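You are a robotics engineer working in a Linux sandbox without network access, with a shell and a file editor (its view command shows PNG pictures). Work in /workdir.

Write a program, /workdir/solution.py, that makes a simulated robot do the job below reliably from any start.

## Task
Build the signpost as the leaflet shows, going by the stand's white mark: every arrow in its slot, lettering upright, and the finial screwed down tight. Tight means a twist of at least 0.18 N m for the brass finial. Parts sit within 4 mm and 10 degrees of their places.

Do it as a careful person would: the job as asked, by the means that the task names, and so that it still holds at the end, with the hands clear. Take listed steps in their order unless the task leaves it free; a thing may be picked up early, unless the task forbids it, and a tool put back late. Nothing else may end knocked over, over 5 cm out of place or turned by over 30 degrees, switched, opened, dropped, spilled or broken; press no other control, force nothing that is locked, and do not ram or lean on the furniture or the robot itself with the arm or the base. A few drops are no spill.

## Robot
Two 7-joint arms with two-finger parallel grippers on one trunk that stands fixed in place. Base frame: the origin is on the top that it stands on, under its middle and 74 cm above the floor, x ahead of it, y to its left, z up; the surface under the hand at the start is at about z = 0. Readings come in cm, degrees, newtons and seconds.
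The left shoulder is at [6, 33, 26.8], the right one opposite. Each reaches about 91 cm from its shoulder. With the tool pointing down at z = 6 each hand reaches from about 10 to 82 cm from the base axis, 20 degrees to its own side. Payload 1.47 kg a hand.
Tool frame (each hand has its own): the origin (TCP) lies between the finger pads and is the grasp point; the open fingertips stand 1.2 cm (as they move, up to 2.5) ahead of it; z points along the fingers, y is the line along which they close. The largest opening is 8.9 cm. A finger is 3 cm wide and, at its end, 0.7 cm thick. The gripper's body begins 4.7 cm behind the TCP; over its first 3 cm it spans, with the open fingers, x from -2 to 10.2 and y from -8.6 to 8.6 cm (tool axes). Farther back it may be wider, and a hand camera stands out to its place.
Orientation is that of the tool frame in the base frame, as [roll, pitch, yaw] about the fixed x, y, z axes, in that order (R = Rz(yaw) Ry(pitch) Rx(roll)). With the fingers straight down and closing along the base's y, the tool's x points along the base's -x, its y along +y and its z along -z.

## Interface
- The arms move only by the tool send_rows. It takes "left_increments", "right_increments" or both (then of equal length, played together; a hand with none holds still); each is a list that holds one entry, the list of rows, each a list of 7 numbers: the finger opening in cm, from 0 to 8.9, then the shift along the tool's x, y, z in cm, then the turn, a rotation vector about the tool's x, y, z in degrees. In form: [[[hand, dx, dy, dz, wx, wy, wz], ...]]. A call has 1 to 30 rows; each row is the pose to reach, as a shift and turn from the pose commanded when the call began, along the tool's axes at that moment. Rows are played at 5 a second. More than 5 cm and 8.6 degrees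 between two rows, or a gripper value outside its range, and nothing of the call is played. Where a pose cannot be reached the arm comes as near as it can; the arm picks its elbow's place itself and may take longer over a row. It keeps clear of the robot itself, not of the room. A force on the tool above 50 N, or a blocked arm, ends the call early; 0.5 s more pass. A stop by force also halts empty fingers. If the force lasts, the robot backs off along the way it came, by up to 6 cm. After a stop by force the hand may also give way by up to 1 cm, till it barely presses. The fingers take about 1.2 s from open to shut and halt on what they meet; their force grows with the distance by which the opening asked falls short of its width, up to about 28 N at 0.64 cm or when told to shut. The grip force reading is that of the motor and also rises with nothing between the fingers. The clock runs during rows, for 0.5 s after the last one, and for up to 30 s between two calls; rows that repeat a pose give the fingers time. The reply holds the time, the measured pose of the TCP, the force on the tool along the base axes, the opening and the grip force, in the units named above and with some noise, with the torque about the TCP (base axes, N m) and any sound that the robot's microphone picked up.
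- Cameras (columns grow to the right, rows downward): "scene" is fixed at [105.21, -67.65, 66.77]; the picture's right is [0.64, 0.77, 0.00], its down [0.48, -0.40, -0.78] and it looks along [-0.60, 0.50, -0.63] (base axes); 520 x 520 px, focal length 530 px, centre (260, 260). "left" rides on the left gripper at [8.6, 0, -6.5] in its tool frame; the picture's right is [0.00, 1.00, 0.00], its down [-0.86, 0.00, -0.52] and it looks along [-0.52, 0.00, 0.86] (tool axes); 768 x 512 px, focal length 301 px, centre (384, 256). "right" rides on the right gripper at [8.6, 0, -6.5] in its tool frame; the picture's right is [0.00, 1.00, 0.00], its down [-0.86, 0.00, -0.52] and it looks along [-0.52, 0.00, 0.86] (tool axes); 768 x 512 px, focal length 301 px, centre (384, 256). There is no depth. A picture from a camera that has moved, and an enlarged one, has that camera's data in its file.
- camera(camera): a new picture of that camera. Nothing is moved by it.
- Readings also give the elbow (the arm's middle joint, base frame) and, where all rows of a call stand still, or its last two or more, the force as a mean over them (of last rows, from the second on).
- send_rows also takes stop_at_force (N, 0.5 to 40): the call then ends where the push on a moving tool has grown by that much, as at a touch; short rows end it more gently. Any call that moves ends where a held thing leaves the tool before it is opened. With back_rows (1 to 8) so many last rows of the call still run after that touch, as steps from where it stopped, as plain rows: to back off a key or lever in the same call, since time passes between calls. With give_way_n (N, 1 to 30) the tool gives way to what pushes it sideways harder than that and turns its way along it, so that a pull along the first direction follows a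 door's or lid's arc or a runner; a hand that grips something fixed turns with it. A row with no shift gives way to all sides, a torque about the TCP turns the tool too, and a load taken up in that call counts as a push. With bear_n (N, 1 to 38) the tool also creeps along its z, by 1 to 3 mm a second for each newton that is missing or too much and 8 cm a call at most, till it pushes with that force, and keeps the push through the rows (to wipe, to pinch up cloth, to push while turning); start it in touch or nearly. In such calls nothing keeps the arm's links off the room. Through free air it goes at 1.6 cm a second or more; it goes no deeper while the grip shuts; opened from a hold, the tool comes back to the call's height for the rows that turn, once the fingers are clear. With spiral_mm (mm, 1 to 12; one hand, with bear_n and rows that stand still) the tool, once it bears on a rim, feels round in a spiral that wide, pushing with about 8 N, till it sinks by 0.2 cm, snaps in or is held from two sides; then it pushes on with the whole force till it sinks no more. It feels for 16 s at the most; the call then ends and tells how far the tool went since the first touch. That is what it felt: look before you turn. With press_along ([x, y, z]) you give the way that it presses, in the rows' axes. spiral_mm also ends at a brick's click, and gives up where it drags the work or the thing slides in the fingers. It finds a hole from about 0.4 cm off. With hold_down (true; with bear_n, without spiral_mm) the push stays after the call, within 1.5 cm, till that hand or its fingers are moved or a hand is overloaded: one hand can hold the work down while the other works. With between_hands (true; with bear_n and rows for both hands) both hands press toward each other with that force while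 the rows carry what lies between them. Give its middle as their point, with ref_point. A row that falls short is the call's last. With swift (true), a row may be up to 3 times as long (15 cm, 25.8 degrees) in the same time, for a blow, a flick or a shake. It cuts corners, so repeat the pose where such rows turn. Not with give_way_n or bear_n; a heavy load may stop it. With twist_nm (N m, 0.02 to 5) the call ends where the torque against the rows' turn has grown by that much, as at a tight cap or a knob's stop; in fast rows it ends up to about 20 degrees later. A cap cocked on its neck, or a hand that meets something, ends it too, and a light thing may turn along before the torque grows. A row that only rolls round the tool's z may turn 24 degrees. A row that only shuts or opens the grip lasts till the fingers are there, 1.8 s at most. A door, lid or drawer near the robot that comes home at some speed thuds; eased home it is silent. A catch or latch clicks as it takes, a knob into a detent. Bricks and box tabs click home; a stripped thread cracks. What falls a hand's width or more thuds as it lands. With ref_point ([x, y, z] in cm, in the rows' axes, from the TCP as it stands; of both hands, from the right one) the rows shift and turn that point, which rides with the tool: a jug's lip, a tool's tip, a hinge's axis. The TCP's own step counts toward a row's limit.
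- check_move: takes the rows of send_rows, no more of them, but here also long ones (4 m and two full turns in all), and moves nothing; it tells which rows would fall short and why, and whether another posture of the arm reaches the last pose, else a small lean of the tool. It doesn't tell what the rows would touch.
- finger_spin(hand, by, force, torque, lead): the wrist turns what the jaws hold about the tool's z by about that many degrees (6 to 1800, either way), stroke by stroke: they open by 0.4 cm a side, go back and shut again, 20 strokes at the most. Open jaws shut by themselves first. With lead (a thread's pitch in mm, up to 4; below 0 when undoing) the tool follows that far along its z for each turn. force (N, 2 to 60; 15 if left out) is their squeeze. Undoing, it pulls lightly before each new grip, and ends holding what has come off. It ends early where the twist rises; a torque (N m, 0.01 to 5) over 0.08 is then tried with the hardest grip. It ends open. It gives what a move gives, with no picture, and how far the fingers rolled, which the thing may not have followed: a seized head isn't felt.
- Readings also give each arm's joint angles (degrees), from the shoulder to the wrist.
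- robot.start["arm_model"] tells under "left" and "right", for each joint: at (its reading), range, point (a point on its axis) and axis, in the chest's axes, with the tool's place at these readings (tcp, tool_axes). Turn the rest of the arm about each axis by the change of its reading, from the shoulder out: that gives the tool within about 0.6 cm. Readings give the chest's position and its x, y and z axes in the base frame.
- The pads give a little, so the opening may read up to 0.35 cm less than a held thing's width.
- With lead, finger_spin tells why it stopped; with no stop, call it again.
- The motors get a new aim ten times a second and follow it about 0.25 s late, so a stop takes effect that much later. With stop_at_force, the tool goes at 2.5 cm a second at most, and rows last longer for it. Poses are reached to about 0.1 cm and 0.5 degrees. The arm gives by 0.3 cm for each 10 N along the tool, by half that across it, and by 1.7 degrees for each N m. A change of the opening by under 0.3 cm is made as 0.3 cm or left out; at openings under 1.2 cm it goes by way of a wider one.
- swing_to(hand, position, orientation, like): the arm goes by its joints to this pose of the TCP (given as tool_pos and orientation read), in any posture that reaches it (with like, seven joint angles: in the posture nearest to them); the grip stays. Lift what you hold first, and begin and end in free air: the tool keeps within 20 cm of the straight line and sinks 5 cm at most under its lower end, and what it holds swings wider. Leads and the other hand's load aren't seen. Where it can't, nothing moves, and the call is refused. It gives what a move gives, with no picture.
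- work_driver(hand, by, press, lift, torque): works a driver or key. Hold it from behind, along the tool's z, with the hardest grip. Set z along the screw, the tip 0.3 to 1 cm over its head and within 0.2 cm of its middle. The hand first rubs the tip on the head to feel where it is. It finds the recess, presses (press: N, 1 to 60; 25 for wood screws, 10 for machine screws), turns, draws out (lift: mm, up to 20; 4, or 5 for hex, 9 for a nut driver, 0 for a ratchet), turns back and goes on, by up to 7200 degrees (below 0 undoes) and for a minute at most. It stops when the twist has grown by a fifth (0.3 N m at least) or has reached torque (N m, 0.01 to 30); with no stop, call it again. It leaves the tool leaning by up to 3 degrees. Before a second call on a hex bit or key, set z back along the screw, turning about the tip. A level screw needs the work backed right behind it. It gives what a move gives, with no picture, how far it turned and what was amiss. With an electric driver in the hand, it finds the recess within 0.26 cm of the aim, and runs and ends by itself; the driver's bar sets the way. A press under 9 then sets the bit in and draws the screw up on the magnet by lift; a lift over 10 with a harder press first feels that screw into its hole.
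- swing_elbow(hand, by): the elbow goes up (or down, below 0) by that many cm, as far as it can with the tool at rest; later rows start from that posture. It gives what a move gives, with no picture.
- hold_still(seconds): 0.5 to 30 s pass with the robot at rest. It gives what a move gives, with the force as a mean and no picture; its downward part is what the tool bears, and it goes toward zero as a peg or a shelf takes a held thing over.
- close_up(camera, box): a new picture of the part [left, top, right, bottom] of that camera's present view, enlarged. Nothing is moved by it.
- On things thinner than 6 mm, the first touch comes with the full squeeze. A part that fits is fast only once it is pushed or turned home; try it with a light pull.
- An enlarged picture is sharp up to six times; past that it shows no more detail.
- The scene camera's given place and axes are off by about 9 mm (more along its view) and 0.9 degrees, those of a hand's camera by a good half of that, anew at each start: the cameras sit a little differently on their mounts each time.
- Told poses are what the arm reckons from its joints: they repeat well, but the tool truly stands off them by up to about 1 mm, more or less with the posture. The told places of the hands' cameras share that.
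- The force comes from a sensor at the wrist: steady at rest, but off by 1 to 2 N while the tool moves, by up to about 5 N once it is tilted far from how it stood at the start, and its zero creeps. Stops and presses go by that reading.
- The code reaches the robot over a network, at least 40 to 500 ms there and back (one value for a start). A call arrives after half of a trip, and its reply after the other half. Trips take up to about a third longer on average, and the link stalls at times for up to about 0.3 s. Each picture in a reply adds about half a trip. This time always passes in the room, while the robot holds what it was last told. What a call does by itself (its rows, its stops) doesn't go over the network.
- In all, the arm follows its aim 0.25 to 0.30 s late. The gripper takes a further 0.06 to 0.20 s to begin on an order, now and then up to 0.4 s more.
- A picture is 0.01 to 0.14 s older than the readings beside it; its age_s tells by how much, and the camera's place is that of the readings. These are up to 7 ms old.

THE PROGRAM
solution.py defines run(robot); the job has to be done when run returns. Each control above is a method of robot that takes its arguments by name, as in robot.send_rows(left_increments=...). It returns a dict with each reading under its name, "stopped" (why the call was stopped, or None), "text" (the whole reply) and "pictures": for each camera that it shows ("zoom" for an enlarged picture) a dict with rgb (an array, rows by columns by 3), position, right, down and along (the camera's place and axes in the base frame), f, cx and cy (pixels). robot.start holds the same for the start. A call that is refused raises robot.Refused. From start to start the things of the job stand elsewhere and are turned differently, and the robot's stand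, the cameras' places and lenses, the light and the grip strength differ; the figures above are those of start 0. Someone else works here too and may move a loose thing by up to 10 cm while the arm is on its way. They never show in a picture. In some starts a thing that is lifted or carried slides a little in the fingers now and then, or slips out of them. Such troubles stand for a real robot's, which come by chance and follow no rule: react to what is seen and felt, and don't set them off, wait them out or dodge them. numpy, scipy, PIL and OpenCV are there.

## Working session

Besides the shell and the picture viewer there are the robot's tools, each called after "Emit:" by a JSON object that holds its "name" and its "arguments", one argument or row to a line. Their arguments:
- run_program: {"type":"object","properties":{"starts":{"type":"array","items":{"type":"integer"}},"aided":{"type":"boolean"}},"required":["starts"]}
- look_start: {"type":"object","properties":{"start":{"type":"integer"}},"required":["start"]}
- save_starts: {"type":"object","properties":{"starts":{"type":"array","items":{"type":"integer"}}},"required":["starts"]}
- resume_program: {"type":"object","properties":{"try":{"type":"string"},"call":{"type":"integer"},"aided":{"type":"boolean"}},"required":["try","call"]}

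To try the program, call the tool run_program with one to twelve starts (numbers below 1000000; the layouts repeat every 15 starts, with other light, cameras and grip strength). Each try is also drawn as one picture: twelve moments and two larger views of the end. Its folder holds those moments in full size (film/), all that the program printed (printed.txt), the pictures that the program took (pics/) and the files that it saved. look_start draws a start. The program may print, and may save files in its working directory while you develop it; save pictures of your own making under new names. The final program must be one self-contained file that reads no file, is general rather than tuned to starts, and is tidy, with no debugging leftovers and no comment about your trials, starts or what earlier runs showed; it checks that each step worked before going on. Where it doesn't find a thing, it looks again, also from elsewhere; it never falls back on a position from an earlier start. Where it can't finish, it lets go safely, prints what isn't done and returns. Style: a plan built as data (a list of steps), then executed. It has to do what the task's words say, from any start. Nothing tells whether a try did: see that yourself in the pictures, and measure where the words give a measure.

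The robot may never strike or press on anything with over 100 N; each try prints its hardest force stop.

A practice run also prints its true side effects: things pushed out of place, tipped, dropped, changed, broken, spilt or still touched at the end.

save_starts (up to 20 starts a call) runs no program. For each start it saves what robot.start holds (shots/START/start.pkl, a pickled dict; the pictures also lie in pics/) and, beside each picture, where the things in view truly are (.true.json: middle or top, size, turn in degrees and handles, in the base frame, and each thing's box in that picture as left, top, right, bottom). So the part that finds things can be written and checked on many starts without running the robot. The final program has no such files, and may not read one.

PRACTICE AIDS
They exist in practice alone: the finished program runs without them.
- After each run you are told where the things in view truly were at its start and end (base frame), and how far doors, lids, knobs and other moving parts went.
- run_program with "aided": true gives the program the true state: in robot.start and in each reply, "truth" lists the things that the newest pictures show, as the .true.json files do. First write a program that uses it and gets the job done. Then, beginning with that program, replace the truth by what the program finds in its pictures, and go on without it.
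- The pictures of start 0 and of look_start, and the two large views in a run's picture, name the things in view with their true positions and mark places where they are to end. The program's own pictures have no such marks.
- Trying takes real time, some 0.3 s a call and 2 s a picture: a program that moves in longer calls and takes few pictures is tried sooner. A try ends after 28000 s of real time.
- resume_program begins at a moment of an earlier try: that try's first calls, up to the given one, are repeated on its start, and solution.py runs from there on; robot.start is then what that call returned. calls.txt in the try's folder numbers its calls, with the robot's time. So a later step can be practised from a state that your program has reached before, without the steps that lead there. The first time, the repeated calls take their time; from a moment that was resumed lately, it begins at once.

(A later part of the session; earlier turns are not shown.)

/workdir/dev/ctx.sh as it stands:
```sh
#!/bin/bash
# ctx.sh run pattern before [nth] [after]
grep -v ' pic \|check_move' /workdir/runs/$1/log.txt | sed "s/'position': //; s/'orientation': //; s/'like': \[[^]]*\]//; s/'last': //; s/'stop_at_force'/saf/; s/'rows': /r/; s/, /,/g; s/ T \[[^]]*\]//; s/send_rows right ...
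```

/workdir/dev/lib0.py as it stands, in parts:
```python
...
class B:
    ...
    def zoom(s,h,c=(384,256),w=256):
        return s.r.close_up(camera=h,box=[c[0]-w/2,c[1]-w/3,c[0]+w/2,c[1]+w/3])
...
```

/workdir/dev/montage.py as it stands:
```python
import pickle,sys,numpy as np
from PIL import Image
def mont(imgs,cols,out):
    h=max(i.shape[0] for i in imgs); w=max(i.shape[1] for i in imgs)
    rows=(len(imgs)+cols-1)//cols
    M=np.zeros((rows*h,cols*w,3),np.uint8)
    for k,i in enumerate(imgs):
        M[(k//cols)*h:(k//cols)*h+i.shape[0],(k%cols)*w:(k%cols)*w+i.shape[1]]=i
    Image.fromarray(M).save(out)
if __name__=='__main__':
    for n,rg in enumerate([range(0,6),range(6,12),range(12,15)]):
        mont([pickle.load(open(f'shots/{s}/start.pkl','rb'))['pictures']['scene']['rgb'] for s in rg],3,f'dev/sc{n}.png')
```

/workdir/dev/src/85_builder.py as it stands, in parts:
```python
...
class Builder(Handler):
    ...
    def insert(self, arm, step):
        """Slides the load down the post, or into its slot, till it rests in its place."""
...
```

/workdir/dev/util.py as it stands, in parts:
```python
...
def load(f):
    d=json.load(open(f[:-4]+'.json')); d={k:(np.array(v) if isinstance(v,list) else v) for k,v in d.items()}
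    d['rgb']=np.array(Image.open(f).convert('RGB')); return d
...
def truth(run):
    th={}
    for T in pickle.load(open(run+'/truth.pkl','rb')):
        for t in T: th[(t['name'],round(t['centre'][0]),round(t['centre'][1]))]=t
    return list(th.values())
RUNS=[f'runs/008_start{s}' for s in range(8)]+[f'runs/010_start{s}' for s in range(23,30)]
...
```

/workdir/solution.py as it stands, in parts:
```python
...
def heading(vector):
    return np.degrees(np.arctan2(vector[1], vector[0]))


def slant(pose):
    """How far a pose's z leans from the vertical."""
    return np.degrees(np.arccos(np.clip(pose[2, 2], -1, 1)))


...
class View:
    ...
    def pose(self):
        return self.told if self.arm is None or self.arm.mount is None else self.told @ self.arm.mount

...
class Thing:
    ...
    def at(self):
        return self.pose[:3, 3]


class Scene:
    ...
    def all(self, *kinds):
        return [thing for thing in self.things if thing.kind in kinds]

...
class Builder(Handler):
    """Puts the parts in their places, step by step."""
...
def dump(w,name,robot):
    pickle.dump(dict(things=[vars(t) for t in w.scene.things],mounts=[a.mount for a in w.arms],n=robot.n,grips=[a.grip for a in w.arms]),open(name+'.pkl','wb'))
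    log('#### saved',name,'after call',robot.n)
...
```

```bash
cd /workdir && cat dev/src/85_builder.py dev/src/90_run.py
```

```text
# ---------------------------------------------------------------- building the signpost

TIGHT = 0.18                # the least twist (N m) of a tight finial,
FIRM = 0.27                 # and the twist that it is turned to
ATTEMPTS = 7                # for each step


def nearest_alike(kind, pose, to):
    """Of the poses that look the same as this one, the one that is turned least from another."""
    return max((pose @ alike for alike in SYMMETRIES[kind]), key=lambda twin: np.sum(twin[:3, :3] * to[:3, :3]))


def about(point, turning):
    """The pose that makes a turn about a point."""
    return shift(*point) @ turning @ shift(*-point)


class Builder(Handler):
    """Puts the parts in their places, step by step."""

    def sighting_poses(self, arm, planner, over, socket):
        """Two poses beside the one over the socket, from which the camera sees the socket well."""
        points = np.r_[skin(hand_boxes(arm.span), 0.8), apply(arm.hold, skin(arm.load.shape.bulk, 0.5))]
        blinds = hand_boxes(arm.span)[:10] + moved(arm.hold, arm.load.shape.bulk)
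        sight, counts = unit(apply(over, CAMERA_AT) - apply(socket.pose, socket.shape.hull).mean(0)), {}
        for way in range(0, 360, 30):
            path = np.array([shift(*share * 4.5 * level(way)) @ over for share in np.linspace(0, 1, 6)])
            if planner.relief.margins(path, points).min() > 1:
                counts[way] = len(arm.lens.outline(socket.shape, inv(path[-1]) @ socket.pose, blinds)[0])

        def merit(ways):
            return min(map(counts.get, ways)) * norm(np.cross(level(ways[0]) - level(ways[1]), sight)) ** 0.5

        ways = max(itertools.combinations(counts, 2), key=merit, default=counts)
        return [shift(*4.5 * level(way)) @ over for way in ways]

    def sight(self, arm, opening):
        """A view of an opening and the load, which also tells how the load sits."""
        middle = arm.load_pose[:3, 3]
        view = arm.picture(0.7 * opening + 0.3 * middle, 11 + 1.2 * norm(middle - opening))
        self.check_hold(arm, view)
        return view

    def find_seat(self, arm, step, socket, views):
        """Fits the post's tip, or the block that takes an arrow; returns the load's place by it."""
        stand, slotted = self.scene.stand, step.kind == "arrow"
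        others = self.scene.blinds(socket.pose, arm.load, socket, stand) + moved(stand.pose, stand.shape.solids) * slotted
        found = fit(socket.shape, socket.pose, views, others, (0.2, 0.2, 0.04, 0.1, 0.1, 2 if slotted else 0.2),
                    (0.25, 0.15, 0.1, 0.06))
        log("socket", round(found.score, 2), found.count, to_step(inv(socket.pose) @ found.pose))
        if found.score < 0.45:
            raise Astray("the stand is not where it was")
        frame = nearest_alike("block", found.pose, stand.pose) @ shift(z=-step.block_height * slotted)
        seat = nearest_alike(step.kind, frame @ step.seat, arm.load_pose)
        return shift(*seat[:3, 3]) @ upright(seat)

    def line_up(self, arm, step):
        """Brings the load just over its opening, and looks at that from both sides; returns the socket and views."""
        thing, scene, planner = arm.load, self.scene, self.planner(arm.load)
        route = planner.way_down(arm, [scene.stand.pose @ step.seat])
        if route is None:
            raise Stuck(f"the {thing} can't be put in its place as it is held")
        seat = inv(scene.stand.pose) @ route.tool @ arm.hold
        self.approach(arm, route)
        self.check_hold(arm)
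        self.check_scene(arm.picture(scene.stand.at + 10 * UP, 45))
        socket, seat = Thing("tip", scene.stand.pose), scene.stand.pose @ seat
        if step.kind == "arrow":
            socket = min(scene.all("block"), key=lambda block: norm(block.at - scene.stand.at - step.height * UP))
        over = shift(z=step.entry + (3.3 if step.kind in ("collar", "block") else 1.5)) @ seat @ inv(arm.hold)
        arm.go(over, **GUARD)
        views = []
        for pose in self.sighting_poses(arm, planner, over, socket):
            arm.go(over, pose)
            views.append(self.sight(arm, apply(seat, step.lead) + step.entry * UP))
        arm.go(over)
        return socket, views

    def touch_down(self, arm, step, socket, views):
        """Lowers the load from over its opening to just below it; returns its place, and whether it met anything."""
        seat = self.find_seat(arm, step, socket, views)
        arm.go(shift(z=step.entry + 2 * HOVER) @ seat @ inv(arm.hold), stride=1, **GUARD)
        views.append(self.sight(arm, apply(arm.load_pose, step.lead)))
        seat = self.find_seat(arm, step, socket, views)
        arm.go(shift(z=step.entry + HOVER) @ seat @ inv(arm.hold), stride=0.5, **GUARD)
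        met = arm.move(shift(z=-HOVER - 0.6) @ arm.aim, **FEEL)
        if met:
            log("RIM", to_step(inv(shift(z=step.entry) @ seat) @ arm.load_pose), arm.reading("ft_force"))
        return seat, bool(met)

    def insert(self, arm, step):
        """Slides the load down the post, or into its slot, till it rests in its place."""
        socket, views = self.line_up(arm, step)
        seat, met = self.touch_down(arm, step, socket, views)
        if met:
            seat, met = self.touch_down(arm, step, socket, views)
        for _ in range(3):
            if met:
                arm.feel_down(5, 2.5)
                self.check_hold(arm)
                log("FELT", to_step(inv(seat) @ arm.load_pose), arm.reading("ft_force"))
            left = arm.load_pose[2, 3] - seat[2, 3]
            if left > step.entry - 0.6:
                break
            if left > 0.25 and (left < HOVER or not arm.move(shift(z=HOVER - left) @ arm.aim, **GUARD)):
                arm.move(shift(z=-HOVER - 0.4) @ arm.aim, **FEEL)
            log("SEATED", to_step(inv(seat) @ arm.load_pose), arm.reading("ft_force"))
            met = arm.load_pose[2, 3] - seat[2, 3] > 0.25
            if not met:
                return
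        raise Stuck(f"the {arm.load} won't go into its place")

    def start_thread(self, arm, step):
        """Gives the finial its first turn on the stud, and tries it with a light pull."""
        socket, views = self.line_up(arm, step)
        seat, met = self.touch_down(arm, step, socket, views)
        if met:
            start, room = arm.aim, min(arm.limits[6, 1] - 15 - arm.joints[6], 260)
            arm.move(*[shift(z=-0.06 - PITCH * angle / 360) @ about(arm.load_pose[:3, 3], turn(z=-angle)) @ start
                       for angle in np.linspace(0, room, 38)])
            log("TURNED", room, to_step(inv(seat) @ arm.load_pose), arm.reading("ft_force"))
            low = arm.aim
            if arm.move(shift(z=0.5) @ low, **FEEL):
                log("PULLED", to_step(inv(seat) @ arm.load_pose), arm.reading("ft_force"))
                return arm.go(low)
        raise Stuck("the finial doesn't take the thread")

    def twist(self, arm):
        """Turns the finial with the hardest grip; returns the twist that it bears."""
        def torque():
            return arm.reading("wrist_torque")[2]

        zero = np.mean([arm.set_grip(arm.grip) or torque() for _ in range(5)])
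        start, twists = arm.aim, []
        arm.set_grip(0)
        while len(twists) < 14 and np.mean([0, 0, *twists][-2:]) < FIRM:
            arm.move(arm.aim @ turn(z=1.5))
            twists.append(torque() - zero)
        arm.set_grip(arm.span + SPARE)
        arm.go(start)
        log("TWISTS", np.array(twists))
        return max(np.mean(twists[-2:]) * (len(twists) < 14), np.mean(twists[-8:]))

    def screw(self, arm, step):
        """Screws the finial down and tight."""
        self.start_thread(arm, step)
        for _ in range(6):
            stopped = arm.spin(1000, FIRM)
            log("SPUN", stopped, arm.load_pose[2, 3], arm.reading("ft_force"))
            if stopped or arm.load_pose[2, 3] < step.height - 0.2:
                break
        twist = self.twist(arm)
        print(f"the finial bears a twist of {twist:.2f} N m")

    def mount(self, arm, step):
        """Puts the load in its place on the stand, and sees that it sits there."""
        thing = arm.load
        (self.screw if step.kind == "finial" else self.insert)(arm, step)
        thing.seat = step.seat
        found = self.let_go(arm)
        if not self.accept(step, thing, found) and not self.find_seated(step, thing):
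            raise Astray(f"the {thing} is not in its place")

    def accept(self, step, thing, found):
        """Counts a part as mounted if its fit shows it in its place."""
        stand = self.scene.stand.pose
        seat = nearest_alike(step.kind, stand @ step.seat, found.pose)
        distance, angle = apart(seat, found.pose)
        log("accept", round(found.score, 2), round(distance, 2), round(angle, 1))
        if found.score < 0.55 or distance > 0.38 or angle > 9:
            return False
        thing.pose = shift(*found.pose[:2, 3], seat[2, 3]) @ upright(found.pose)
        thing.seat = inv(stand) @ thing.pose
        return True

    def find_seated(self, step, thing):
        """Looks whether a part that has left the fingers is in its place; if not, it counts as lost."""
        thing.pose, thing.seat = self.scene.stand.pose @ step.seat, step.seat
        self.scene.things.remove(thing)
        self.ready(self.right)
        if not self.accept(step, thing, self.scene.confirm(thing, self.close_views(thing, []), 0.3)):
            return False
        self.scene.things.append(thing)
        return True

    def next_leg(self, step):
        """The part for a step, and its next carry."""
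        scene = self.scene
        things = [thing for thing in scene.loose(step.kind) if thing.colour == step.colour]
        if not things:
            raise Astray(f"no {step.name} is to be seen")
        for thing in sorted(things, key=lambda thing: norm(thing.at - scene.stand.at)):
            planner = self.planner(thing)
            leg = planner.next_leg(scene.stand.pose @ step.seat)
            log("====", step, thing.at, planner.cost, leg and leg.arm.name)
            if leg:
                return thing, leg
        raise Astray(f"there is no way to take hold of the {step.name}")

    def is_done(self, step):
        return any(thing.seat is not None and norm(thing.seat[:3, 3] - step.seat[:3, 3]) < 1
                   for thing in self.scene.all(step.kind))

    def perform(self, step):
        """Brings a part to its place, setting it down on the way where it needs a new grasp."""
        for arm in self.arms:
            if arm.load:
                self.ready(arm)
                self.mount(arm, step)
        for _ in range(5):
            if self.is_done(step):
                return
            thing, leg = self.next_leg(step)
            self.ready(leg.arm)
            self.fetch(thing, leg)
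            if leg.stage is None:
                self.mount(leg.arm, step)
            else:
                self.set_down(leg.arm, [leg.stage])
        raise Trouble(f"the {step.name} is getting no nearer to its place")

    def recover(self, step, trouble):
        """Gets the hands clear after a trouble, and the scene up to date."""
        for arm in self.arms:
            lost = arm.load if arm.load and not arm.grips_load else None
            if lost:
                arm.load = None
            self.rise(arm)
            if lost:
                self.find_seated(step, lost)
        if not isinstance(trouble, (Unreachable, Stuck)):
            self.survey()
        for arm in self.arms:
            if arm.load and isinstance(trouble, Stuck):
                self.ready(arm)
                self.put_aside(arm)

    def achieve(self, step, trouble=None):
        """Performs a step, and tries again where something goes wrong; tells whether it is done."""
        for _ in range(ATTEMPTS):
            try:
                if trouble:
                    self.recover(step, trouble)
                self.perform(step)
                return True
            except Trouble as new:
                trouble = new
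                print(f"{step}: {trouble}")
                log("TROUBLE", step, trouble)
        return False

    def finish(self):
        """Sets down what is still held, and takes the hands away."""
        for arm in self.arms:
            try:
                self.rise(arm)
                if arm.load and arm.grips_load:
                    self.ready(arm)
                    self.put_aside(arm)
                self.park(arm)
            except Trouble as trouble:
                print(trouble)
def run(robot):
    builder, plan = Builder(robot), make_plan()
    trouble = Astray("nothing has been seen yet")
    while plan and builder.achieve(plan[0], trouble):
        plan, trouble = plan[1:], None
    builder.finish()
    for step in plan:
        print(f"not done: {step}")
```

View /workdir/start0/pics/000_scene.png

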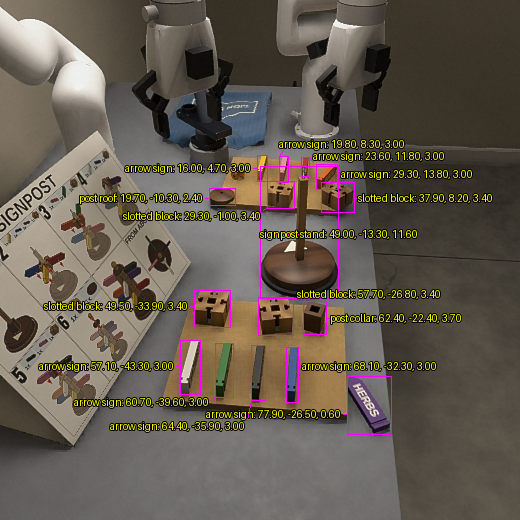

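```bash
cd /workdir && ls runs | tail -8; ls runs/021_start10 | head -40; ls runs/021_start10/film; dev/ctx.sh 021_start10 "TROUBLE" 14 1 2 | cut -c1-250; grep -n "TROUBLE" runs/021_start10/log.txt | cut -c1-200
```

```text
019_start1
020_start1
021_start10
021_start11
021_start12
021_start13
021_start8
021_start9
calls.txt
film
film.png
log.txt
pics
printed.txt
s1.pkl
s2.pkl
s3.pkl
s4.pkl
solution.py
v156.pkl
v419.pkl
00_0s.png
01_42s.png
02_90s.png
03_135s.png
04_195s.png
05_285s.png
06_400s.png
07_559s.png
08_786s.png
09_922s.png
10_1084s.png
11_1233s.png
41 swing_to right {[35.5,-54.3,41.0],[-180,31.7,-150],} -> [35.56,-54.38,40.95] [179.8,31.7,-150] F [0.3,-0.2,-0.1] o 8.88 0.0 
43 swing_to right {[60.9,-44.4,36.4],[180,5.7,-90],} -> [60.83,-44.5,36.32] [-180,5.7,-89.9] F [0.2,0,-0.3] o 8.88 0.1 
45 swing_to right {[62.1,-27.0,38.0],[161.0,13.9,25.3],} -> [62.07,-26.93,38.04] [160.8,14.0,25.2] F [0.2,0.1,-0.2] o 8.88 0.1 
47 swing_to right {[52.9,-41.0,36.3],[180,5.7,150],} -> [52.95,-41.03,36.27] [-179.9,5.6,149.8] F [0.2,0.2,-0.3] o 8.88 0.1 
49 swing_to right {[31.7,-19.6,37.0],[180,19.7,-30],} -> [31.75,-19.61,37.07] [179.9,19.4,-30] F [0.3,-0.2,-0.1] o 8.88 0.0 
51 swing_to right {[33.4,-5.6,43.9],[-177.7,3.3,80],} -> [33.4,-5.57,43.86] [-177.7,3.3,79.9] F [0.1,-0.2,-0.5] o 8.88 0.1 
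52 swing_to right {[14.0,-14.1,34.7],[-180,5.7,-150],} -> [13.98,-14.22,34.72] [-180,6.0,-149.7] F [0.4,-0.4,0] o 8.88 0.0 
54 swing_to right {[21.1,-1.6,38.8],[-180,19.7,-120],} -> [21.15,-1.65,38.72] [179.8,19.3,-120.1] F [-0.1,0.1,-0.1] o 8.88 0.0 
56 swing_to right {[33.1,9.6,36.4],[180,5.7,-30],} -> [33.07,9.56,36.35] [-179.9,5.9,-29.7] F [0.3,-0.3,0.2] o 8.88 0.1 
58 swing_to right {[20.1,-21.0,41.0],[-180,31.7,-90],} -> [20.04,-21.02,40.95] [-179.9,31.7,-89.8] F [0.4,0.1,0.1] o 8.88 0.1 
60 swing_to right {[42.4,-19.7,43.9],[176.0,0.1,-68.4],} -> [42.44,-19.68,43.84] [175.8,0.1,-68.5] F [0.1,-0.1,-0.5] o 8.88 0.0 
61 swing_to right {[24.3,5.8,36.4],[180,5.7,-30],} -> [24.31,5.74,36.38] [-180,5.7,-30.1] F [0,0,-0.4] o 8.88 0.1 
63 swing_to right {[-2.9,-21.2,33.0],[-135.8,-37.8,-10.8],} -> [-2.83,-21.27,33.08] [-136.0,-37.8,-10.7] F [0.2,-0.1,-0.3] o 8.88 0.1 
65 swing_to right {[39.6,-52.4,43.9],[-176.0,-0.5,66.6],} -> [-5.05,-25.47,34.95] [-136.9,-31.8,-5.7] F [0.2,-0.2,-0.1] o 8.88 0.0 stopped (right hand): the force on the tool passed its limit at 155 N (the readings are f
TROUBLE collar at 5.4 cm the right arm was stopped: stopped (right hand): the force on the tool passed its limit at 155 N (the readings are from after the stop); the commanded pose is now the measured one
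66 {r3,[8.9,0,0,0,0,0,0]} -> [-5.05,-25.49,34.94] [-136.9,-31.8,-5.6] F [0.2,-0.3,0] o 8.88 0.1 
67 swing_to right {[20.7,13.6,41.2],[173.3,-2.4,45.3],} -> [-5.04,-25.46,35.07] [-136.9,-31.9,-5.3] F [0.3,-0.1,-0.2] o 8.88 0.1 stopped (right hand): the arm was blocked; the commanded pose is now the measured one
66:TROUBLE collar at 5.4 cm the right arm was stopped: stopped (right hand): the force on the tool passed its limit at 155 N (the readings are from after the stop); the commanded pose is now the measu
69:TROUBLE collar at 5.4 cm the right arm was stopped: stopped (right hand): the arm was blocked; the commanded pose is now the measured one
72:TROUBLE collar at 5.4 cm the right arm was stopped: stopped (right hand): the arm was blocked (hand on something outside); the commanded pose is now the measured one
75:TROUBLE collar at 5.4 cm the right arm was stopped: stopped (right hand): the arm was blocked (hand on something outside); the commanded pose is now the measured one
78:TROUBLE collar at 5.4 cm the right arm was stopped: stopped (right hand): the arm was blocked; the commanded pose is now the measured one
81:TROUBLE collar at 5.4 cm the right arm was stopped: stopped (right hand): the arm was blocked; the commanded pose is now the measured one
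270:TROUBLE block at 9.1 cm the block won't go into its place
322:TROUBLE block at 9.1 cm the block won't go into its place
516:TROUBLE red arrow at 9.3 cm the right arm can't get to [23. 13.  5.]
521:TROUBLE red arrow at 9.3 cm the right arm can't get to [22. 14.  5.]
529:TROUBLE red arrow at 9.3 cm the purple arrow is not where it was
595:TROUBLE red arrow at 9.3 cm the red arrow won't go into its place
646:TROUBLE red arrow at 9.3 cm the red arrow won't go into its place
700:TROUBLE red arrow at 9.3 cm the red arrow won't go into its place
761:TROUBLE red arrow at 9.3 cm the red arrow won't go into its place
```

```bash
cd /workdir && ls runs/021_start13/film runs/021_start13/pics | head -70 | tr '\n' ' '; grep -n "TROUBLE\|155 N\|168 N" runs/021_start13/log.txt | cut -c1-400 | head -5; dev/ctx.sh 021_start13 "TROUBLE" 6 1 0 | cut -c1-250; cat runs/021_start13/printed.txt | tail -5 | cut -c1-300; cat dev/m.py
```

```text
runs/021_start13/film: 00_0s.png 01_24s.png 02_36s.png 03_55s.png 04_88s.png 05_101s.png 06_123s.png 07_139s.png 08_167s.png 09_201s.png 10_228s.png 11_268s.png  runs/021_start13/pics: 000_left.json 000_left.png 000_right.json 000_right.png 000_scene.json 000_scene.png 008_zoom.json 008_zoom.png 010_zoom.json 010_zoom.png 013_zoom.json 013_zoom.png 015_zoom.json 015_zoom.png 018_zoom.json 018_zoom.png 022_zoom.json 022_zoom.png 026_zoom.json 026_zoom.png 028_zoom.json 028_zoom.png 031_zoom.json 031_zoom.png 033_zoom.json 033_zoom.png 036_zoom.json 036_zoom.png 038_zoom.json 038_zoom.png 041_zoom.json 041_zoom.png 044_zoom.json 044_zoom.png 046_zoom.json 046_zoom.png 049_zoom.json 049_zoom.png 052_zoom.json 052_zoom.png 055_zoom.json 055_zoom.png 057_zoom.json 057_zoom.png 060_zoom.json 060_zoom.png 062_zoom.json 062_zoom.png 070_zoom.json 070_zoom.png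 072_zoom.json 072_zoom.png 074_zoom.json 074_zoom.png 077_zoom.json 50:TROUBLE collar at 5.4 cm the right arm was stopped: stopped (right hand): the arm was blocked (forearm on something outside); the commanded pose is now the measured one
53:TROUBLE collar at 5.4 cm the right arm was stopped: stopped (right hand): the arm was blocked; the commanded pose is now the measured one
71:69 swing_to right {'position': [-3.0, -21.2, 33.1], 'orientation': [-135.8, -37.8, -10.8], 'like': [-105.0, -63.9, -38.5, 140.9, -26.0, 150.9, -128.2]} -> [7.63, -41.72, 46.16] [-144.2, -28.6, 17.3] F [1.1, 1.0, -0.6] T [-0.01, 0.07, 0.06] o 8.88 0.0 stopped (right hand): the force on the tool passed its limit at 168 N (the readings are from after the stop); the commanded pose is now the measur
72:TROUBLE collar at 5.4 cm the right arm was stopped: stopped (right hand): the force on the tool passed its limit at 168 N (the readings are from after the stop); the commanded pose is now the measured one
91:TROUBLE collar at 5.4 cm the right arm was stopped: stopped (right hand): the arm was blocked (forearm on something outside); the commanded pose is now the measured one
39 swing_to right {[56.8,-43.1,36.4],[180,5.7,120],} -> [56.82,-43.07,36.46] [-179.7,5.7,120.2] F [0,0.3,0.2] o 8.88 0.0 
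41 swing_to right {[35.5,-54.2,41.0],[-180,31.7,-150],} -> [35.45,-54.26,41.02] [-179.7,31.7,-150] F [-0.1,0,-0.2] o 8.88 0.1 
43 swing_to right {[60.8,-44.4,36.4],[180,5.7,-90],} -> [60.87,-44.38,36.39] [180,5.6,-90] F [-0.3,0,-0.2] o 8.88 0.0 
45 swing_to right {[59.1,-32.4,36.8],[180,5.7,-90],} -> [59.08,-32.44,36.84] [-179.9,5.6,-90] F [-0.4,0.1,0.3] o 8.88 0.0 
47 swing_to right {[59.1,-22.8,36.8],[180,5.7,90],} -> [59.13,-22.83,36.82] [-180,5.9,90.1] F [-0.5,0.5,0.4] o 8.88 0.0 
49 swing_to right {[-2.9,-21.2,33.1],[-135.8,-37.8,-10.8],} -> [0.58,-35.11,37.34] [-106.9,11.2,14.5] F [0.7,0.9,-0.1] o 8.88 0.1 stopped (right hand): the arm was blocked (forearm on something outside); the commanded po
TROUBLE collar at 5.4 cm the right arm was stopped: stopped (right hand): the arm was blocked (forearm on something outside); the commanded pose is now the measured one
collar at 5.4 cm: the right arm was stopped: stopped (right hand): the arm was blocked; the commanded pose is now the measured one
collar at 5.4 cm: the right arm was stopped: stopped (right hand): the arm was blocked (hand on something outside); the commanded pose is now the measured one
collar at 5.4 cm: the right arm was stopped: stopped (right hand): the arm was blocked (hand on something outside); the commanded pose is now the measured one
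NOT DONE collar at 5.4 cm
the right arm was stopped: stopped (right hand): the arm was blocked (hand on something outside); the commanded pose is now the measured one
#!/usr/bin/env python3
"""m.py cols scale files... -> dev/a.png"""
import sys,numpy as np,cv2
sys.path.insert(0,'/workdir/dev')
from montage import *
cols=int(sys.argv[1]); sc=float(sys.argv[2]); ims=[]
for f in sys.argv[3:]:
    a=np.array(Image.open(f).convert('RGB'))
    if sc!=1: a=cv2.resize(a,None,fx=sc,fy=sc,interpolation=cv2.INTER_AREA if sc<1 else cv2.INTER_CUBIC)
    cv2.putText(a,f.split('/')[-1][:-4],(4,14),0,.5,(0,255,255),1)
    ims.append(a)
mont(ims,cols,'/workdir/dev/a.png')
```

```bash
cd /workdir && python3 dev/m.py 3 1 runs/021_start10/film/03_135s.png runs/021_start10/film/04_195s.png runs/021_start10/film/02_90s.png && echo ok
```

```text
ok
```

View /workdir/dev/a.png

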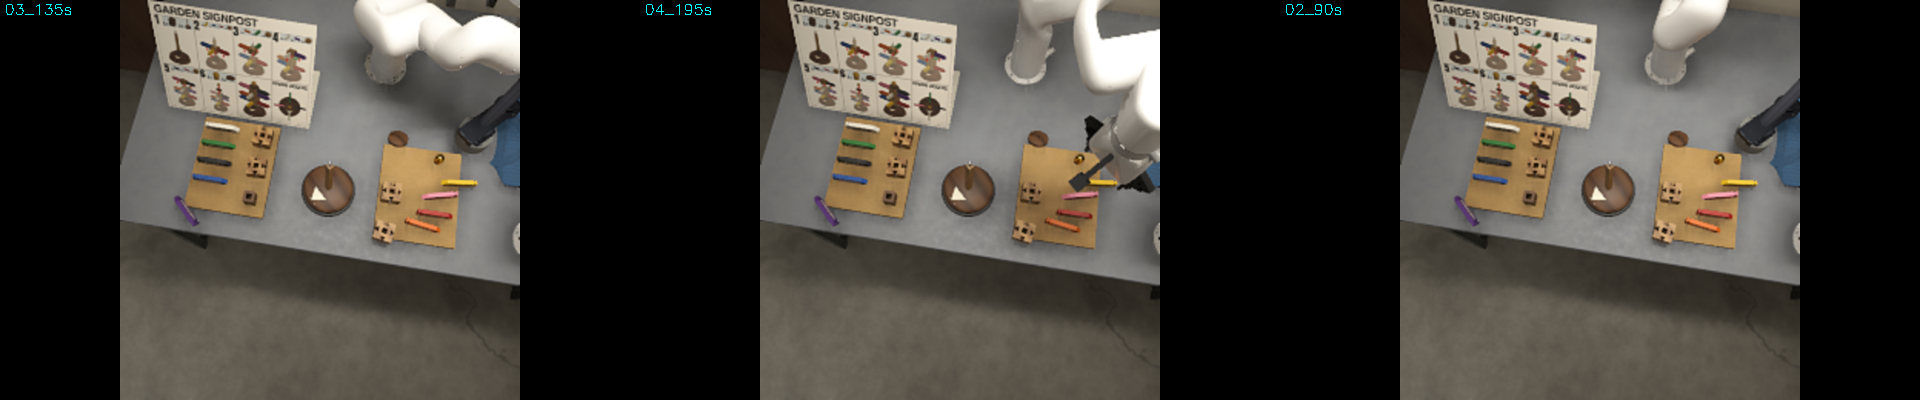

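```bash
cd /workdir && cat dev/util.py dev/t_plan.py | head -90; python3 - <<'E'
import pickle,json,glob
d=pickle.load(open('runs/010_start23/truth.pkl','rb'))
print(type(d), len(d)); x=d[0] if isinstance(d,list) else d
print(str(x)[:900])
E
```

```text
import json,numpy as np,cv2,glob
from PIL import Image
def load(f):
    d=json.load(open(f[:-4]+'.json')); d={k:(np.array(v) if isinstance(v,list) else v) for k,v in d.items()}
    d['rgb']=np.array(Image.open(f).convert('RGB')); return d
def proj(p,X):
    X=np.array(X,float)-p['position']; z=X@p['along']
    return np.stack([p['cx']+p['f']*(X@p['right'])/z,p['cy']+p['f']*(X@p['down'])/z],-1)
import sys,pickle,os
sys.path.insert(0,'/workdir')
from montage import mont
def draw(view,items,img=None,col=(0,255,255)):
    a=view.rgb.copy() if img is None else img
    for shape,pose in items:
        P,px,n,s=view.outline(shape,pose)
        for u in px: cv2.circle(a,(int(u[0]*16),int(u[1]*16)),14,col,-1,cv2.LINE_AA,4)
    return a
class FakeArm:
    mount=None
def truth(run):
    th={}
    for T in pickle.load(open(run+'/truth.pkl','rb')):
        for t in T: th[(t['name'],round(t['centre'][0]),round(t['centre'][1]))]=t
    return list(th.values())
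RUNS=[f'runs/008_start{s}' for s in range(8)]+[f'runs/010_start{s}' for s in range(23,30)]
def survey_files(run):
    F=sorted(glob.glob(run+'/pics/*zoom.png')); return F[:4],F[-5:],(F[4] if len(F)>9 else None)
RUNS.append('runs/012_start32')
def survey_files(run):
    F=sorted(glob.glob(run+'/pics/*zoom.png'))
    if len(F)>=12: return F[:3]+F[4:7],F[7:12],F[3]
    return F[:4],F[-5:],(F[4] if len(F)>9 else None)

def close_files(run): return sorted(glob.glob(run+'/pics/*zoom.png'))[12:]

def survey_files(run):
    F=sorted(glob.glob(run+'/pics/*zoom.png')); n=6 if int(run.split('/')[-1][:3])>13 else 5
    return F[:3]+F[4:7],F[7:7+n],F[3]
def close_files(run): return sorted(glob.glob(run+'/pics/*zoom.png'))[13:]
"""offline: plan the whole build on saved scenes"""
import sys; sys.path.insert(0,'/workdir/dev'); sys.path.insert(0,'/workdir')
from util import *
from solution import *
np.set_printoptions(suppress=True,linewidth=200,precision=1)
class R: pass
for run in sys.argv[1:]:
    r=R(); r.start=pickle.load(open(f"shots/{int(run.split('start')[1])%15}/start.pkl",'rb')); w=Builder(r)
    w.scene,w.right.mount=pickle.load(open(f'dev/scenes/{run}.pkl','rb')); sc=w.scene; print('##',run)
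    for step in make_plan():
        things=[t for t in sc.loose(step.kind) if t.colour==step.colour]
        if not things: print(step,'MISSING'); continue
        th=min(things,key=lambda t:norm(t.at-sc.stand.at)); seat=sc.stand.pose@step.seat; line=f'{step.colour or step.kind} {th.at}'
        for k in range(4):
            t0=time.time(); p=w.planner(th); leg=p.next_leg(seat)
            if leg is None: line+=f' NO WAY {time.time()-t0:.0f}s'; break
            T=leg.route.tool; lean=np.degrees(np.arctan2(T[2,0],-T[2,2]))
            line+=f' | {leg.arm.name[0]} c{p.cost:.1f} lean{-lean:.0f} {time.time()-t0:.0f}s'
            if leg.stage is None: break
            th.pose=leg.stage; line+=f' to{th.at}/{slant(th.pose):.0f}'
        th.pose,th.seat=seat,step.seat
        if os.environ.get('V') or k or leg is None or p.cost>5 or leg.arm.name=='left': print(line,flush=True)
<class 'list'> 10
[{'name': 'signpost stand', 'centre': [43.2, -12.5, 11.6], 'size': [15.0, 15.0, 23.1], 'yaw': 177.0, 'tilt': 0, 'foot_top_z': [0.0, 23.1]}, {'name': 'post collar', 'centre': [62.2, -21.2, 3.7], 'size': [3.0, 3.0, 4.0], 'yaw': 135.0, 'tilt': 0, 'foot_top_z': [1.7, 5.7]}, {'name': 'slotted block', 'centre': [55.9, -27.6, 3.4], 'size': [5.0, 5.0, 3.4], 'yaw': 139.0, 'tilt': 0, 'foot_top_z': [1.7, 5.1]}, {'name': 'slotted block', 'centre': [36.0, 9.6, 3.4], 'size': [5.0, 5.0, 3.4], 'yaw': -83.0, 'tilt': 0, 'foot_top_z': [1.7, 5.1]}, {'name': 'slotted block', 'centre': [49.5, -33.9, 3.4], 'size': [5.0, 5.0, 3.4], 'yaw': 132.0, 'tilt': 0, 'foot_top_z': [1.7, 5.1]}, {'name': 'slotted block', 'centre': [26.0, 0.6, 3.4], 'size': [5.0, 5.0, 3.4], 'yaw': -15.0, 'tilt': 0, 'foot_top_z': [1.7, 5.1]}, {'name': 'arrow sign', 'centre': [23.8, 12.0, 3.0], 'size': [9.5, 1.2, 2.6], 'yaw': 135.0, 'tilt':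 0,
```

```bash
cd /workdir && cat > dev/t_x.py <<'E'
import sys; sys.path.insert(0,'/workdir/dev')
from util import *
for L in range(15):
    run=f'runs/014_start{L}' if L<8 else RUNS[L]
    try: T=truth(run)
    except Exception as e: run=RUNS[L]; T=truth(run)
    out=[]
    for t in T:
        n=t['name'].split()[-1]; c=t['centre']
        odd=t['tilt']>1 or (n=='sign' and abs(c[2]-3)>.1) or n in('finial','roof','stand') or (n=='block' and abs(c[2]-3.4)>.1) or (n=='collar' and abs(c[2]-3.7)>.1)
        if odd: out.append(f"{n}({c[0]:.0f},{c[1]:.0f},{c[2]:.1f} y{t['yaw']:.0f} t{t['tilt']:.0f})")
    print(L,len(T),' '.join(out))
E
python3 dev/t_x.py
```

```text
0 16 stand(49,-13,11.6 y-118 t0) sign(78,-26,0.6 y161 t90) roof(20,-10,2.4 y6 t0)
1 17 stand(46,-11,11.6 y16 t0) roof(19,-10,2.4 y-64 t0) finial(13,1,3.4 y135 t0)
2 16 stand(43,-14,11.6 y32 t0) block(43,6,2.6 y88 t27) sign(55,-48,0.6 y-47 t90) roof(15,-14,0.7 y37 t0)
3 17 stand(44,-9,11.6 y162 t0) sign(79,-32,0.6 y77 t90) roof(18,-13,0.7 y24 t0) finial(15,-3,3.0 y149 t83)
4 18 stand(43,-16,11.6 y-164 t0) roof(24,-8,2.4 y63 t0)
5 16 stand(45,-14,11.6 y-140 t0) roof(22,-6,2.4 y134 t0)
6 16 stand(38,-1,11.6 y53 t0) roof(11,-7,0.7 y92 t0)
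7 16 stand(43,-14,11.6 y-87 t0) sign(54,-49,0.6 y-50 t90) roof(16,-15,0.7 y-10 t0)
8 19 stand(43,-12,11.6 y177 t0) roof(19,-11,2.0 y-151 t31) finial(16,-1,3.0 y-148 t82)
9 16 stand(44,-10,11.6 y-139 t0) sign(75,-36,2.5 y-35 t22) roof(22,-8,2.4 y-12 t0)
10 16 stand(43,-11,11.6 y91 t0) sign(78,-29,2.6 y-89 t22) roof(18,-12,1.6 y-79 t20)
11 17 stand(45,-11,11.6 y130 t0) sign(79,-30,0.6 y-90 t90) roof(22,-6,2.4 y135 t0) finial(10,6,3.0 y49 t83)
12 16 stand(45,-11,11.6 y105 t0) roof(22,-6,2.4 y135 t0)
13 16 stand(47,-13,11.6 y-54 t0) sign(77,-34,2.6 y97 t20) roof(22,-6,2.4 y135 t0)
14 16 stand(47,-11,11.6 y-60 t0) sign(78,-30,2.7 y-156 t19) roof(21,-9,2.4 y138 t0)
```

```bash
cd /workdir && cat > dev/scn.py <<'E'
"""load saved scenes: scene(L) -> Builder"""
import sys; sys.path.insert(0,'/workdir/dev'); sys.path.insert(0,'/workdir')
from util import *
import solution
from solution import *
import __main__
for k in ('Scene','Thing'): setattr(__main__,k,getattr(solution,k))
np.set_printoptions(suppress=True,linewidth=200,precision=1)
class R: pass
def builder(L,path=None):
    r=R(); r.start=pickle.load(open(f"/workdir/shots/{L%15}/start.pkl",'rb')); w=Builder(r)
    d=pickle.load(open(path or f'/workdir/dev/scenes/L{L}.pkl','rb'))
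    w.scene.things=[Thing(**t) for t in d['things']]
    for a,m in zip(w.arms,d['mounts']): a.mount=m
    return w
E
python3 - <<'E'
import sys; sys.path.insert(0,'/workdir/dev')
from scn import *
for L in range(8):
    sc,m=pickle.load(open(f'dev/scenes/014_start{L}.pkl','rb'))
    pickle.dump(dict(things=[vars(t) for t in sc.things],mounts=[m,None]),open(f'dev/scenes/L{L}.pkl','wb'))
import shutil
for L in range(8,14):
    F=sorted(glob.glob(f'runs/021_start{L}/v*.pkl'),key=lambda f:int(f.split('/v')[-1][:-4])); print(L,F[:2])
    if F: shutil.copy(F[0],f'dev/scenes/L{L}.pkl')
for L in range(14):
    if not os.path.exists(f'dev/scenes/L{L}.pkl'): continue
    w=builder(L); print(L,len(w.scene.things),[(str(t),t.at.round(1).tolist(),round(slant(t.pose))) for t in w.scene.all('finial')],[ (b.at[:2].round().tolist(),round(heading(b.pose[:3,0]))) for b in w.scene.all('board','leaflet')])
E
```

```text
8 ['runs/021_start8/v54.pkl', 'runs/021_start8/v124.pkl']
9 ['runs/021_start9/v54.pkl', 'runs/021_start9/v646.pkl']
10 ['runs/021_start10/v156.pkl', 'runs/021_start10/v419.pkl']
11 ['runs/021_start11/v60.pkl', 'runs/021_start11/v279.pkl']
12 ['runs/021_start12/v49.pkl', 'runs/021_start12/v245.pkl']
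13 []
0 20 [('finial', [14.6, -1.7, 3.0], 83)] [([37.0, -51.0], 34), ([61.0, -32.0], 45), ([23.0, 5.0], 43)]
1 20 [('finial', [12.6, 0.7, 3.3], 0)] [([38.0, -54.0], 37), ([61.0, -32.0], 45), ([23.0, 5.0], 45)]
2 20 [('finial', [3.9, 6.4, 1.2], 81)] [([44.0, -56.0], 43), ([23.0, 5.0], 45), ([62.0, -33.0], 44)]
3 20 [('finial', [15.0, -2.9, 2.9], 83)] [([39.0, -50.0], 52), ([61.0, -32.0], 45), ([23.0, 5.0], 45)]
4 20 [('finial', [1.3, 7.7, 1.2], 82)] [([35.0, -53.0], 52), ([61.0, -32.0], 45), ([24.0, 6.0], 51)]
5 20 [('finial', [-26.7, 17.2, 1.7], 0)] [([36.0, -54.0], 49), ([61.0, -32.0], 45), ([24.0, 5.0], 45)]
6 20 [('finial', [5.2, 8.4, 3.4], 0)] [([32.0, -50.0], 54), ([16.0, 13.0], 46), ([54.0, -25.0], 45)]
7 20 [('finial', [15.1, -3.1, 2.8], 83)] [([34.0, -56.0], 36), ([61.0, -32.0], 44), ([23.0, 5.0], 45)]
8 20 [('finial', [15.9, -1.3, 3.2], 82)] [([39.0, -50.0], 49), ([61.0, -32.0], 45), ([23.0, 5.0], 45)]
9 20 [('finial', [11.5, 3.9, 3.3], 83)] [([40.0, -53.0], 37), ([61.0, -32.0], 45), ([23.0, 5.0], 45)]
10 19 [('finial', [13.4, 0.1, 3.3], 0)] [([45.0, -52.0], 44), ([61.0, -32.0], 45), ([24.0, 4.0], 45)]
11 20 [('finial', [9.5, 5.5, 2.9], 84)] [([36.0, -54.0], 44), ([60.0, -32.0], 45), ([23.0, 5.0], 45)]
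12 20 [('finial', [15.3, 0.4, 3.0], 83)] [([43.0, -55.0], 45), ([61.0, -33.0], 43), ([23.0, 5.0], 45)]
```

```bash
cd /workdir && cat > dev/t_x.py <<'E'
import sys; sys.path.insert(0,'/workdir/dev')
from scn import *
ims=[]
for L in (2,4,5,6,7,3):
    run=f'runs/014_start{L}'; F=sorted(glob.glob(run+'/pics/*zoom.png'))
    idx={2:0,4:0,5:0,6:0,7:4,3:2}[L]
    a=load(F[idx])['rgb']; a=cv2.resize(a,(640,427),interpolation=cv2.INTER_AREA); cv2.putText(a,f'L{L}',(4,14),0,.5,(0,255,255),1); ims.append(a)
mont(ims,3,'/workdir/dev/a.png')
E
python3 dev/t_x.py && echo ok
```

```text
ok
```

View /workdir/dev/a.png

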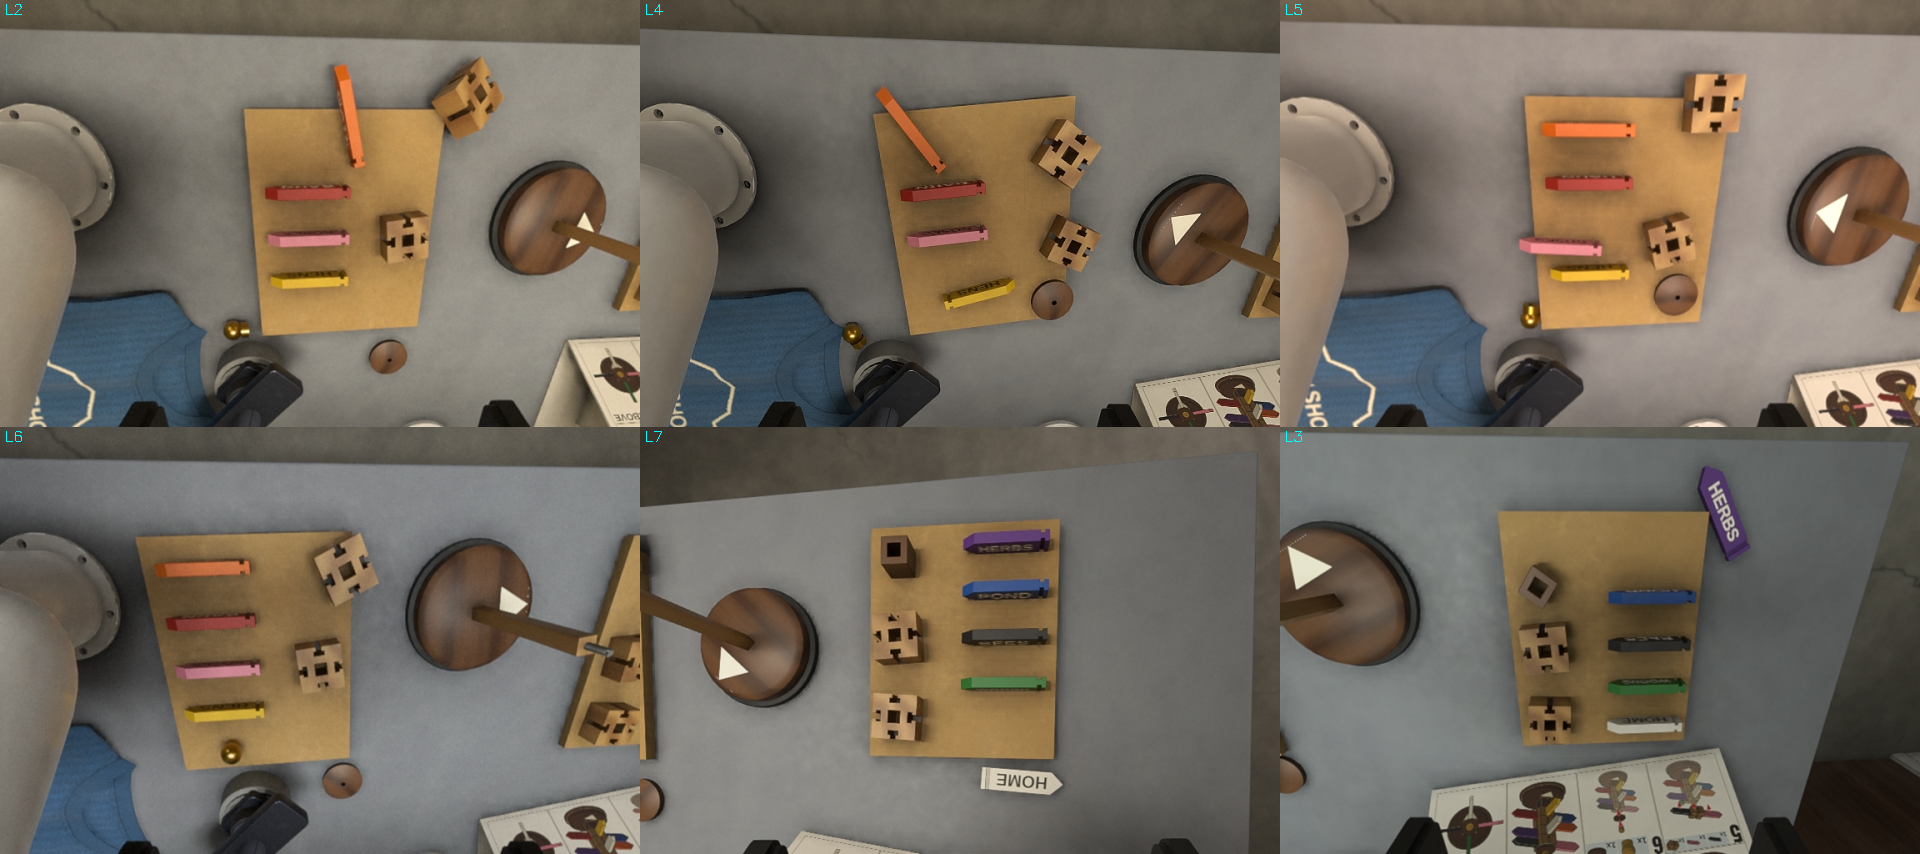

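```bash
cd /workdir && for r in 021_start11 ; do grep -v '^[0-9]' runs/$r/log.txt | grep -v '^  \|^stand\|^sight\|^grip\|^####\|^LOW\|^SURVEY' | sed 's/  */ /g; s/\[ /[/g; s/ \]/]/g; s/-0\. /0 /g; s/0\. /0 /g; s/ loose.*//' | cut -c1-130 | sed -n 22,110p; done
```

```text
accept 0.88 0.08 0.6
==== block at 9.1 cm [55.07 -27.44 3.42] 1.9668951999376552 right
hold block 0.89 69 [0.01 -0.04 -0.02 0.05 0.02 -0.02]
hold block 0.91 64 [0.01 -0.03 -0.02 0.1 0.01 -0.06]
hold block 0.94 51 [0.01 -0.03 -0.01 0.08 0.01 -0.1]
hold block 0.92 62 [0.01 -0.03 -0.02 0.06 0.01 -0.01]
socket 0.82 484 [-0.01 0.04 -0.01 0.01 0.03 -0.02]
hold block 0.93 63 [0.01 -0.03 -0.02 0.09 0.02 -0.04]
socket 0.83 599 [-0.01 0.03 -0.02 0.03 0.03 -0.02]
RIM [-0.02 -0.01 -0.22 -0.1 -0.1 0.12] [-0.3 1. 0.3]
socket 0.83 599 [-0.01 0.03 -0.02 0.03 0.03 -0.02]
hold block 0.91 62 [0.01 -0.03 -0.02 0.07 0.02 -0.12]
socket 0.84 715 [-0.01 0.03 -0.01 0.04 0.03 -0.02]
RIM [0.03 -0.04 -0.26 -0.1 -0.07 0.2] [-0.2 1.4 0.]
hold block 0.91 65 [0.01 -0.04 -0.02 0.1 0.01 0.02]
FELT [0.02 -0.15 5.75 1.11 -0.29 0.04] [-0.2 0.2 -0.5]
SEATED [-0.12 -0.13 0.01 1. -0.13 -0.03] [-0.2 0.1 0.5]
left block 0.92 168 [0.1 0.15 -0.01 -0.99 0.09 0.05]
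accept 0.92 0.02 0.1
==== yellow arrow at 9.3 cm [16.48 4.57 2.98] 3.093034236427907 right
hold yellow arrow 0.83 70 [0.01 -0.07 0.02 0.1 0.03 0.19]
hold yellow arrow 0.82 70 [0 -0.08 0.02 0.07 0.01 0.23]
hold yellow arrow 0.83 69 [0 -0.08 0.02 0.05 0 0.21]
hold yellow arrow 0.81 69 [0 -0.08 0.02 0.07 0.02 0.19]
socket 0.91 317 [-0.02 0.02 0.02 0.01 0.01 -0.12]
hold yellow arrow 0.87 64 [0.01 -0.08 0.02 0.07 0.03 0.18]
socket 0.92 362 [-0.02 0.01 0.01 0.01 0.01 -0.13]
RIM [0.02 0.01 -0.19 -0.17 0.12 0.18] [-0.5 0 0.5]
socket 0.92 362 [-0.02 0.01 0.01 0.01 0.01 -0.13]
hold yellow arrow 0.87 64 [0.01 -0.08 0.02 0.07 0.03 0.19]
socket 0.92 406 [-0.02 0.02 0.01 0.01 0.02 -0.13]
RIM [0 -0.02 -0.16 0.12 -0.18 -0.29] [-0.1 0.1 0.5]
hold yellow arrow 0.77 70 [0.01 -0.08 0.02 0.03 -0.03 0.26]
FELT [-0.14 -0.09 -0.1 0.1 0.61 -0.46] [-0.2 0.3 0.9]
SEATED [-0.14 -0.09 -0.1 0.1 0.61 -0.46] [-0.2 0.3 0.9]
left yellow arrow 0.96 104 [0.1 -0.04 -0.07 0.75 0.91 -0.66]
accept 0.96 0.22 2.2
==== blue arrow at 9.3 cm [67.3 -32.2 2.99] 1.9526571178161545 right
hold blue arrow 0.69 37 [-0.02 -0.05 -0.01 0.09 -0.01 0.15]
hold blue arrow 0.81 24 [-0.03 -0.05 0.01 -0.15 -0.01 0.1]
hold blue arrow 0.83 26 [-0.05 -0.03 0.01 -0.06 -0.02 -0.14]
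hold blue arrow 0.84 26 [-0.05 -0.02 0.02 -0.11 -0.04 -0.16]
socket 0.77 406 [-0.01 -0.01 0.01 0 -0.05 -1.31]
hold blue arrow 0.77 36 [-0.04 -0.07 0 -0.1 -0.02 0.31]
SLID
socket 0.79 517 [0 -0.01 0.01 0 -0.07 -1.35]
SEATED [0.02 -0.03 -0.34 0.14 0.22 -0.31] [-0.2 0.3 -0.1]
left blue arrow 0.88 74 [0.07 0.02 0.11 0.43 -0.26 0.63]
accept 0.88 0.28 1.2
==== red arrow at 9.3 cm [24.9 6.06 3.] 2.406565743089913 right
TROUBLE red arrow at 9.3 cm the finial is not where it was
==== red arrow at 9.3 cm [24.86 6.07 3.] 2.400297814909651 right
hold red arrow 0.68 37 [0.02 -0.1 0.01 0.16 0 0.08]
hold red arrow 0.77 25 [0 -0.08 0.01 -0.09 0.02 0.11]
hold red arrow 0.88 32 [0.04 -0.12 0.02 -0.41 -0.02 0.19]
hold red arrow 0.75 39 [0 -0.14 0.01 -0.55 0.01 0.4]
SLID
socket 0.81 394 [0.02 0.02 0.02 -0.01 -0.01 -1.11]
hold red arrow 0.84 41 [0 0.01 0 0.29 -0.07 0.29]
socket 0.82 509 [0.01 0.01 0.02 -0.01 -0.01 -1.1]
TROUBLE red arrow at 9.3 cm the red arrow won't go into its place
hold red arrow 0.85 35 [0.04 0.01 -0.09 0.4 0.11 -0.25]
TROUBLE red arrow at 9.3 cm the red arrow finds nothing to stand on
hold red arrow 0.87 32 [-0.04 0.03 0.06 0.31 -0.15 -0.42]
hold red arrow 0.86 37 [-0.01 0 0.03 0.04 -0.26 -0.05]
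hold red arrow 0.9 40 [-0.02 -0.01 0.01 -0.2 -0.05 -0.03]
socket 0.81 395 [0.04 0.03 0.01 0 -0.02 -0.98]
hold red arrow 0.83 41 [-0.02 0.01 0.03 0.36 -0.13 0.18]
socket 0.82 507 [0.04 0.03 0.01 -0.01 -0.03 -0.99]
TROUBLE red arrow at 9.3 cm the red arrow won't go into its place
hold red arrow 0.86 37 [0.04 0.01 -0.09 0.4 0.03 -0.23]
TROUBLE red arrow at 9.3 cm the red arrow finds nothing to stand on
hold red arrow 0.85 31 [-0.1 0 0.11 -0.06 0.07 -0.35]
hold red arrow 0.79 38 [0.02 -0.02 0 -0.01 -0.07 0.05]
hold red arrow 0.82 41 [-0.03 -0.03 0.07 -0.21 -0.08 0.27]
socket 0.82 395 [0.02 0.06 0.02 -0.01 -0.01 -0.98]
hold red arrow 0.85 41 [0.02 -0.02 -0.03 0.1 0.07 0.12]
socket 0.82 507 [0.02 0.06 0.02 -0.01 0 -0.97]
SEATED [0 -0.07 2.06 0.07 0.07 0.21] [0.3 0 0.2]
hold red arrow 0.82 37 [-0.03 0 -0.01 0.35 -0.12 0.28]
FELT [0.33 -0.15 1.35 -0.21 0.45 -1.54] [0.1 0 1.4]
SEATED [0.38 -0.27 1.33 -0.3 0.47 -1.5] [0.1 -1.1 1.7]
hold red arrow 0.81 37 [-0.05 -0.01 0.03 -0.11 -0.13 0.08]
FELT [0.36 0.1 1.19 0.51 1.69 0.89] [1.1 -1.4 1.9]
SEATED [0.4 -0.01 1.18 0.39 1.87 0.78] [0.5 -1.3 2.2]
TROUBLE red arrow at 9.3 cm the red arrow won't go into its place
hold red arrow 0.8 37 [-0.04 -0.01 -0.01 -0.25 -0.1 0.37]
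left red arrow 0.89 91 [-0.31 -0.03 -0.18 0.07 -0.15 0.41]
==== red arrow at 9.3 cm [38.17 -27.86 1.3] 1.6221641765941412 right
```

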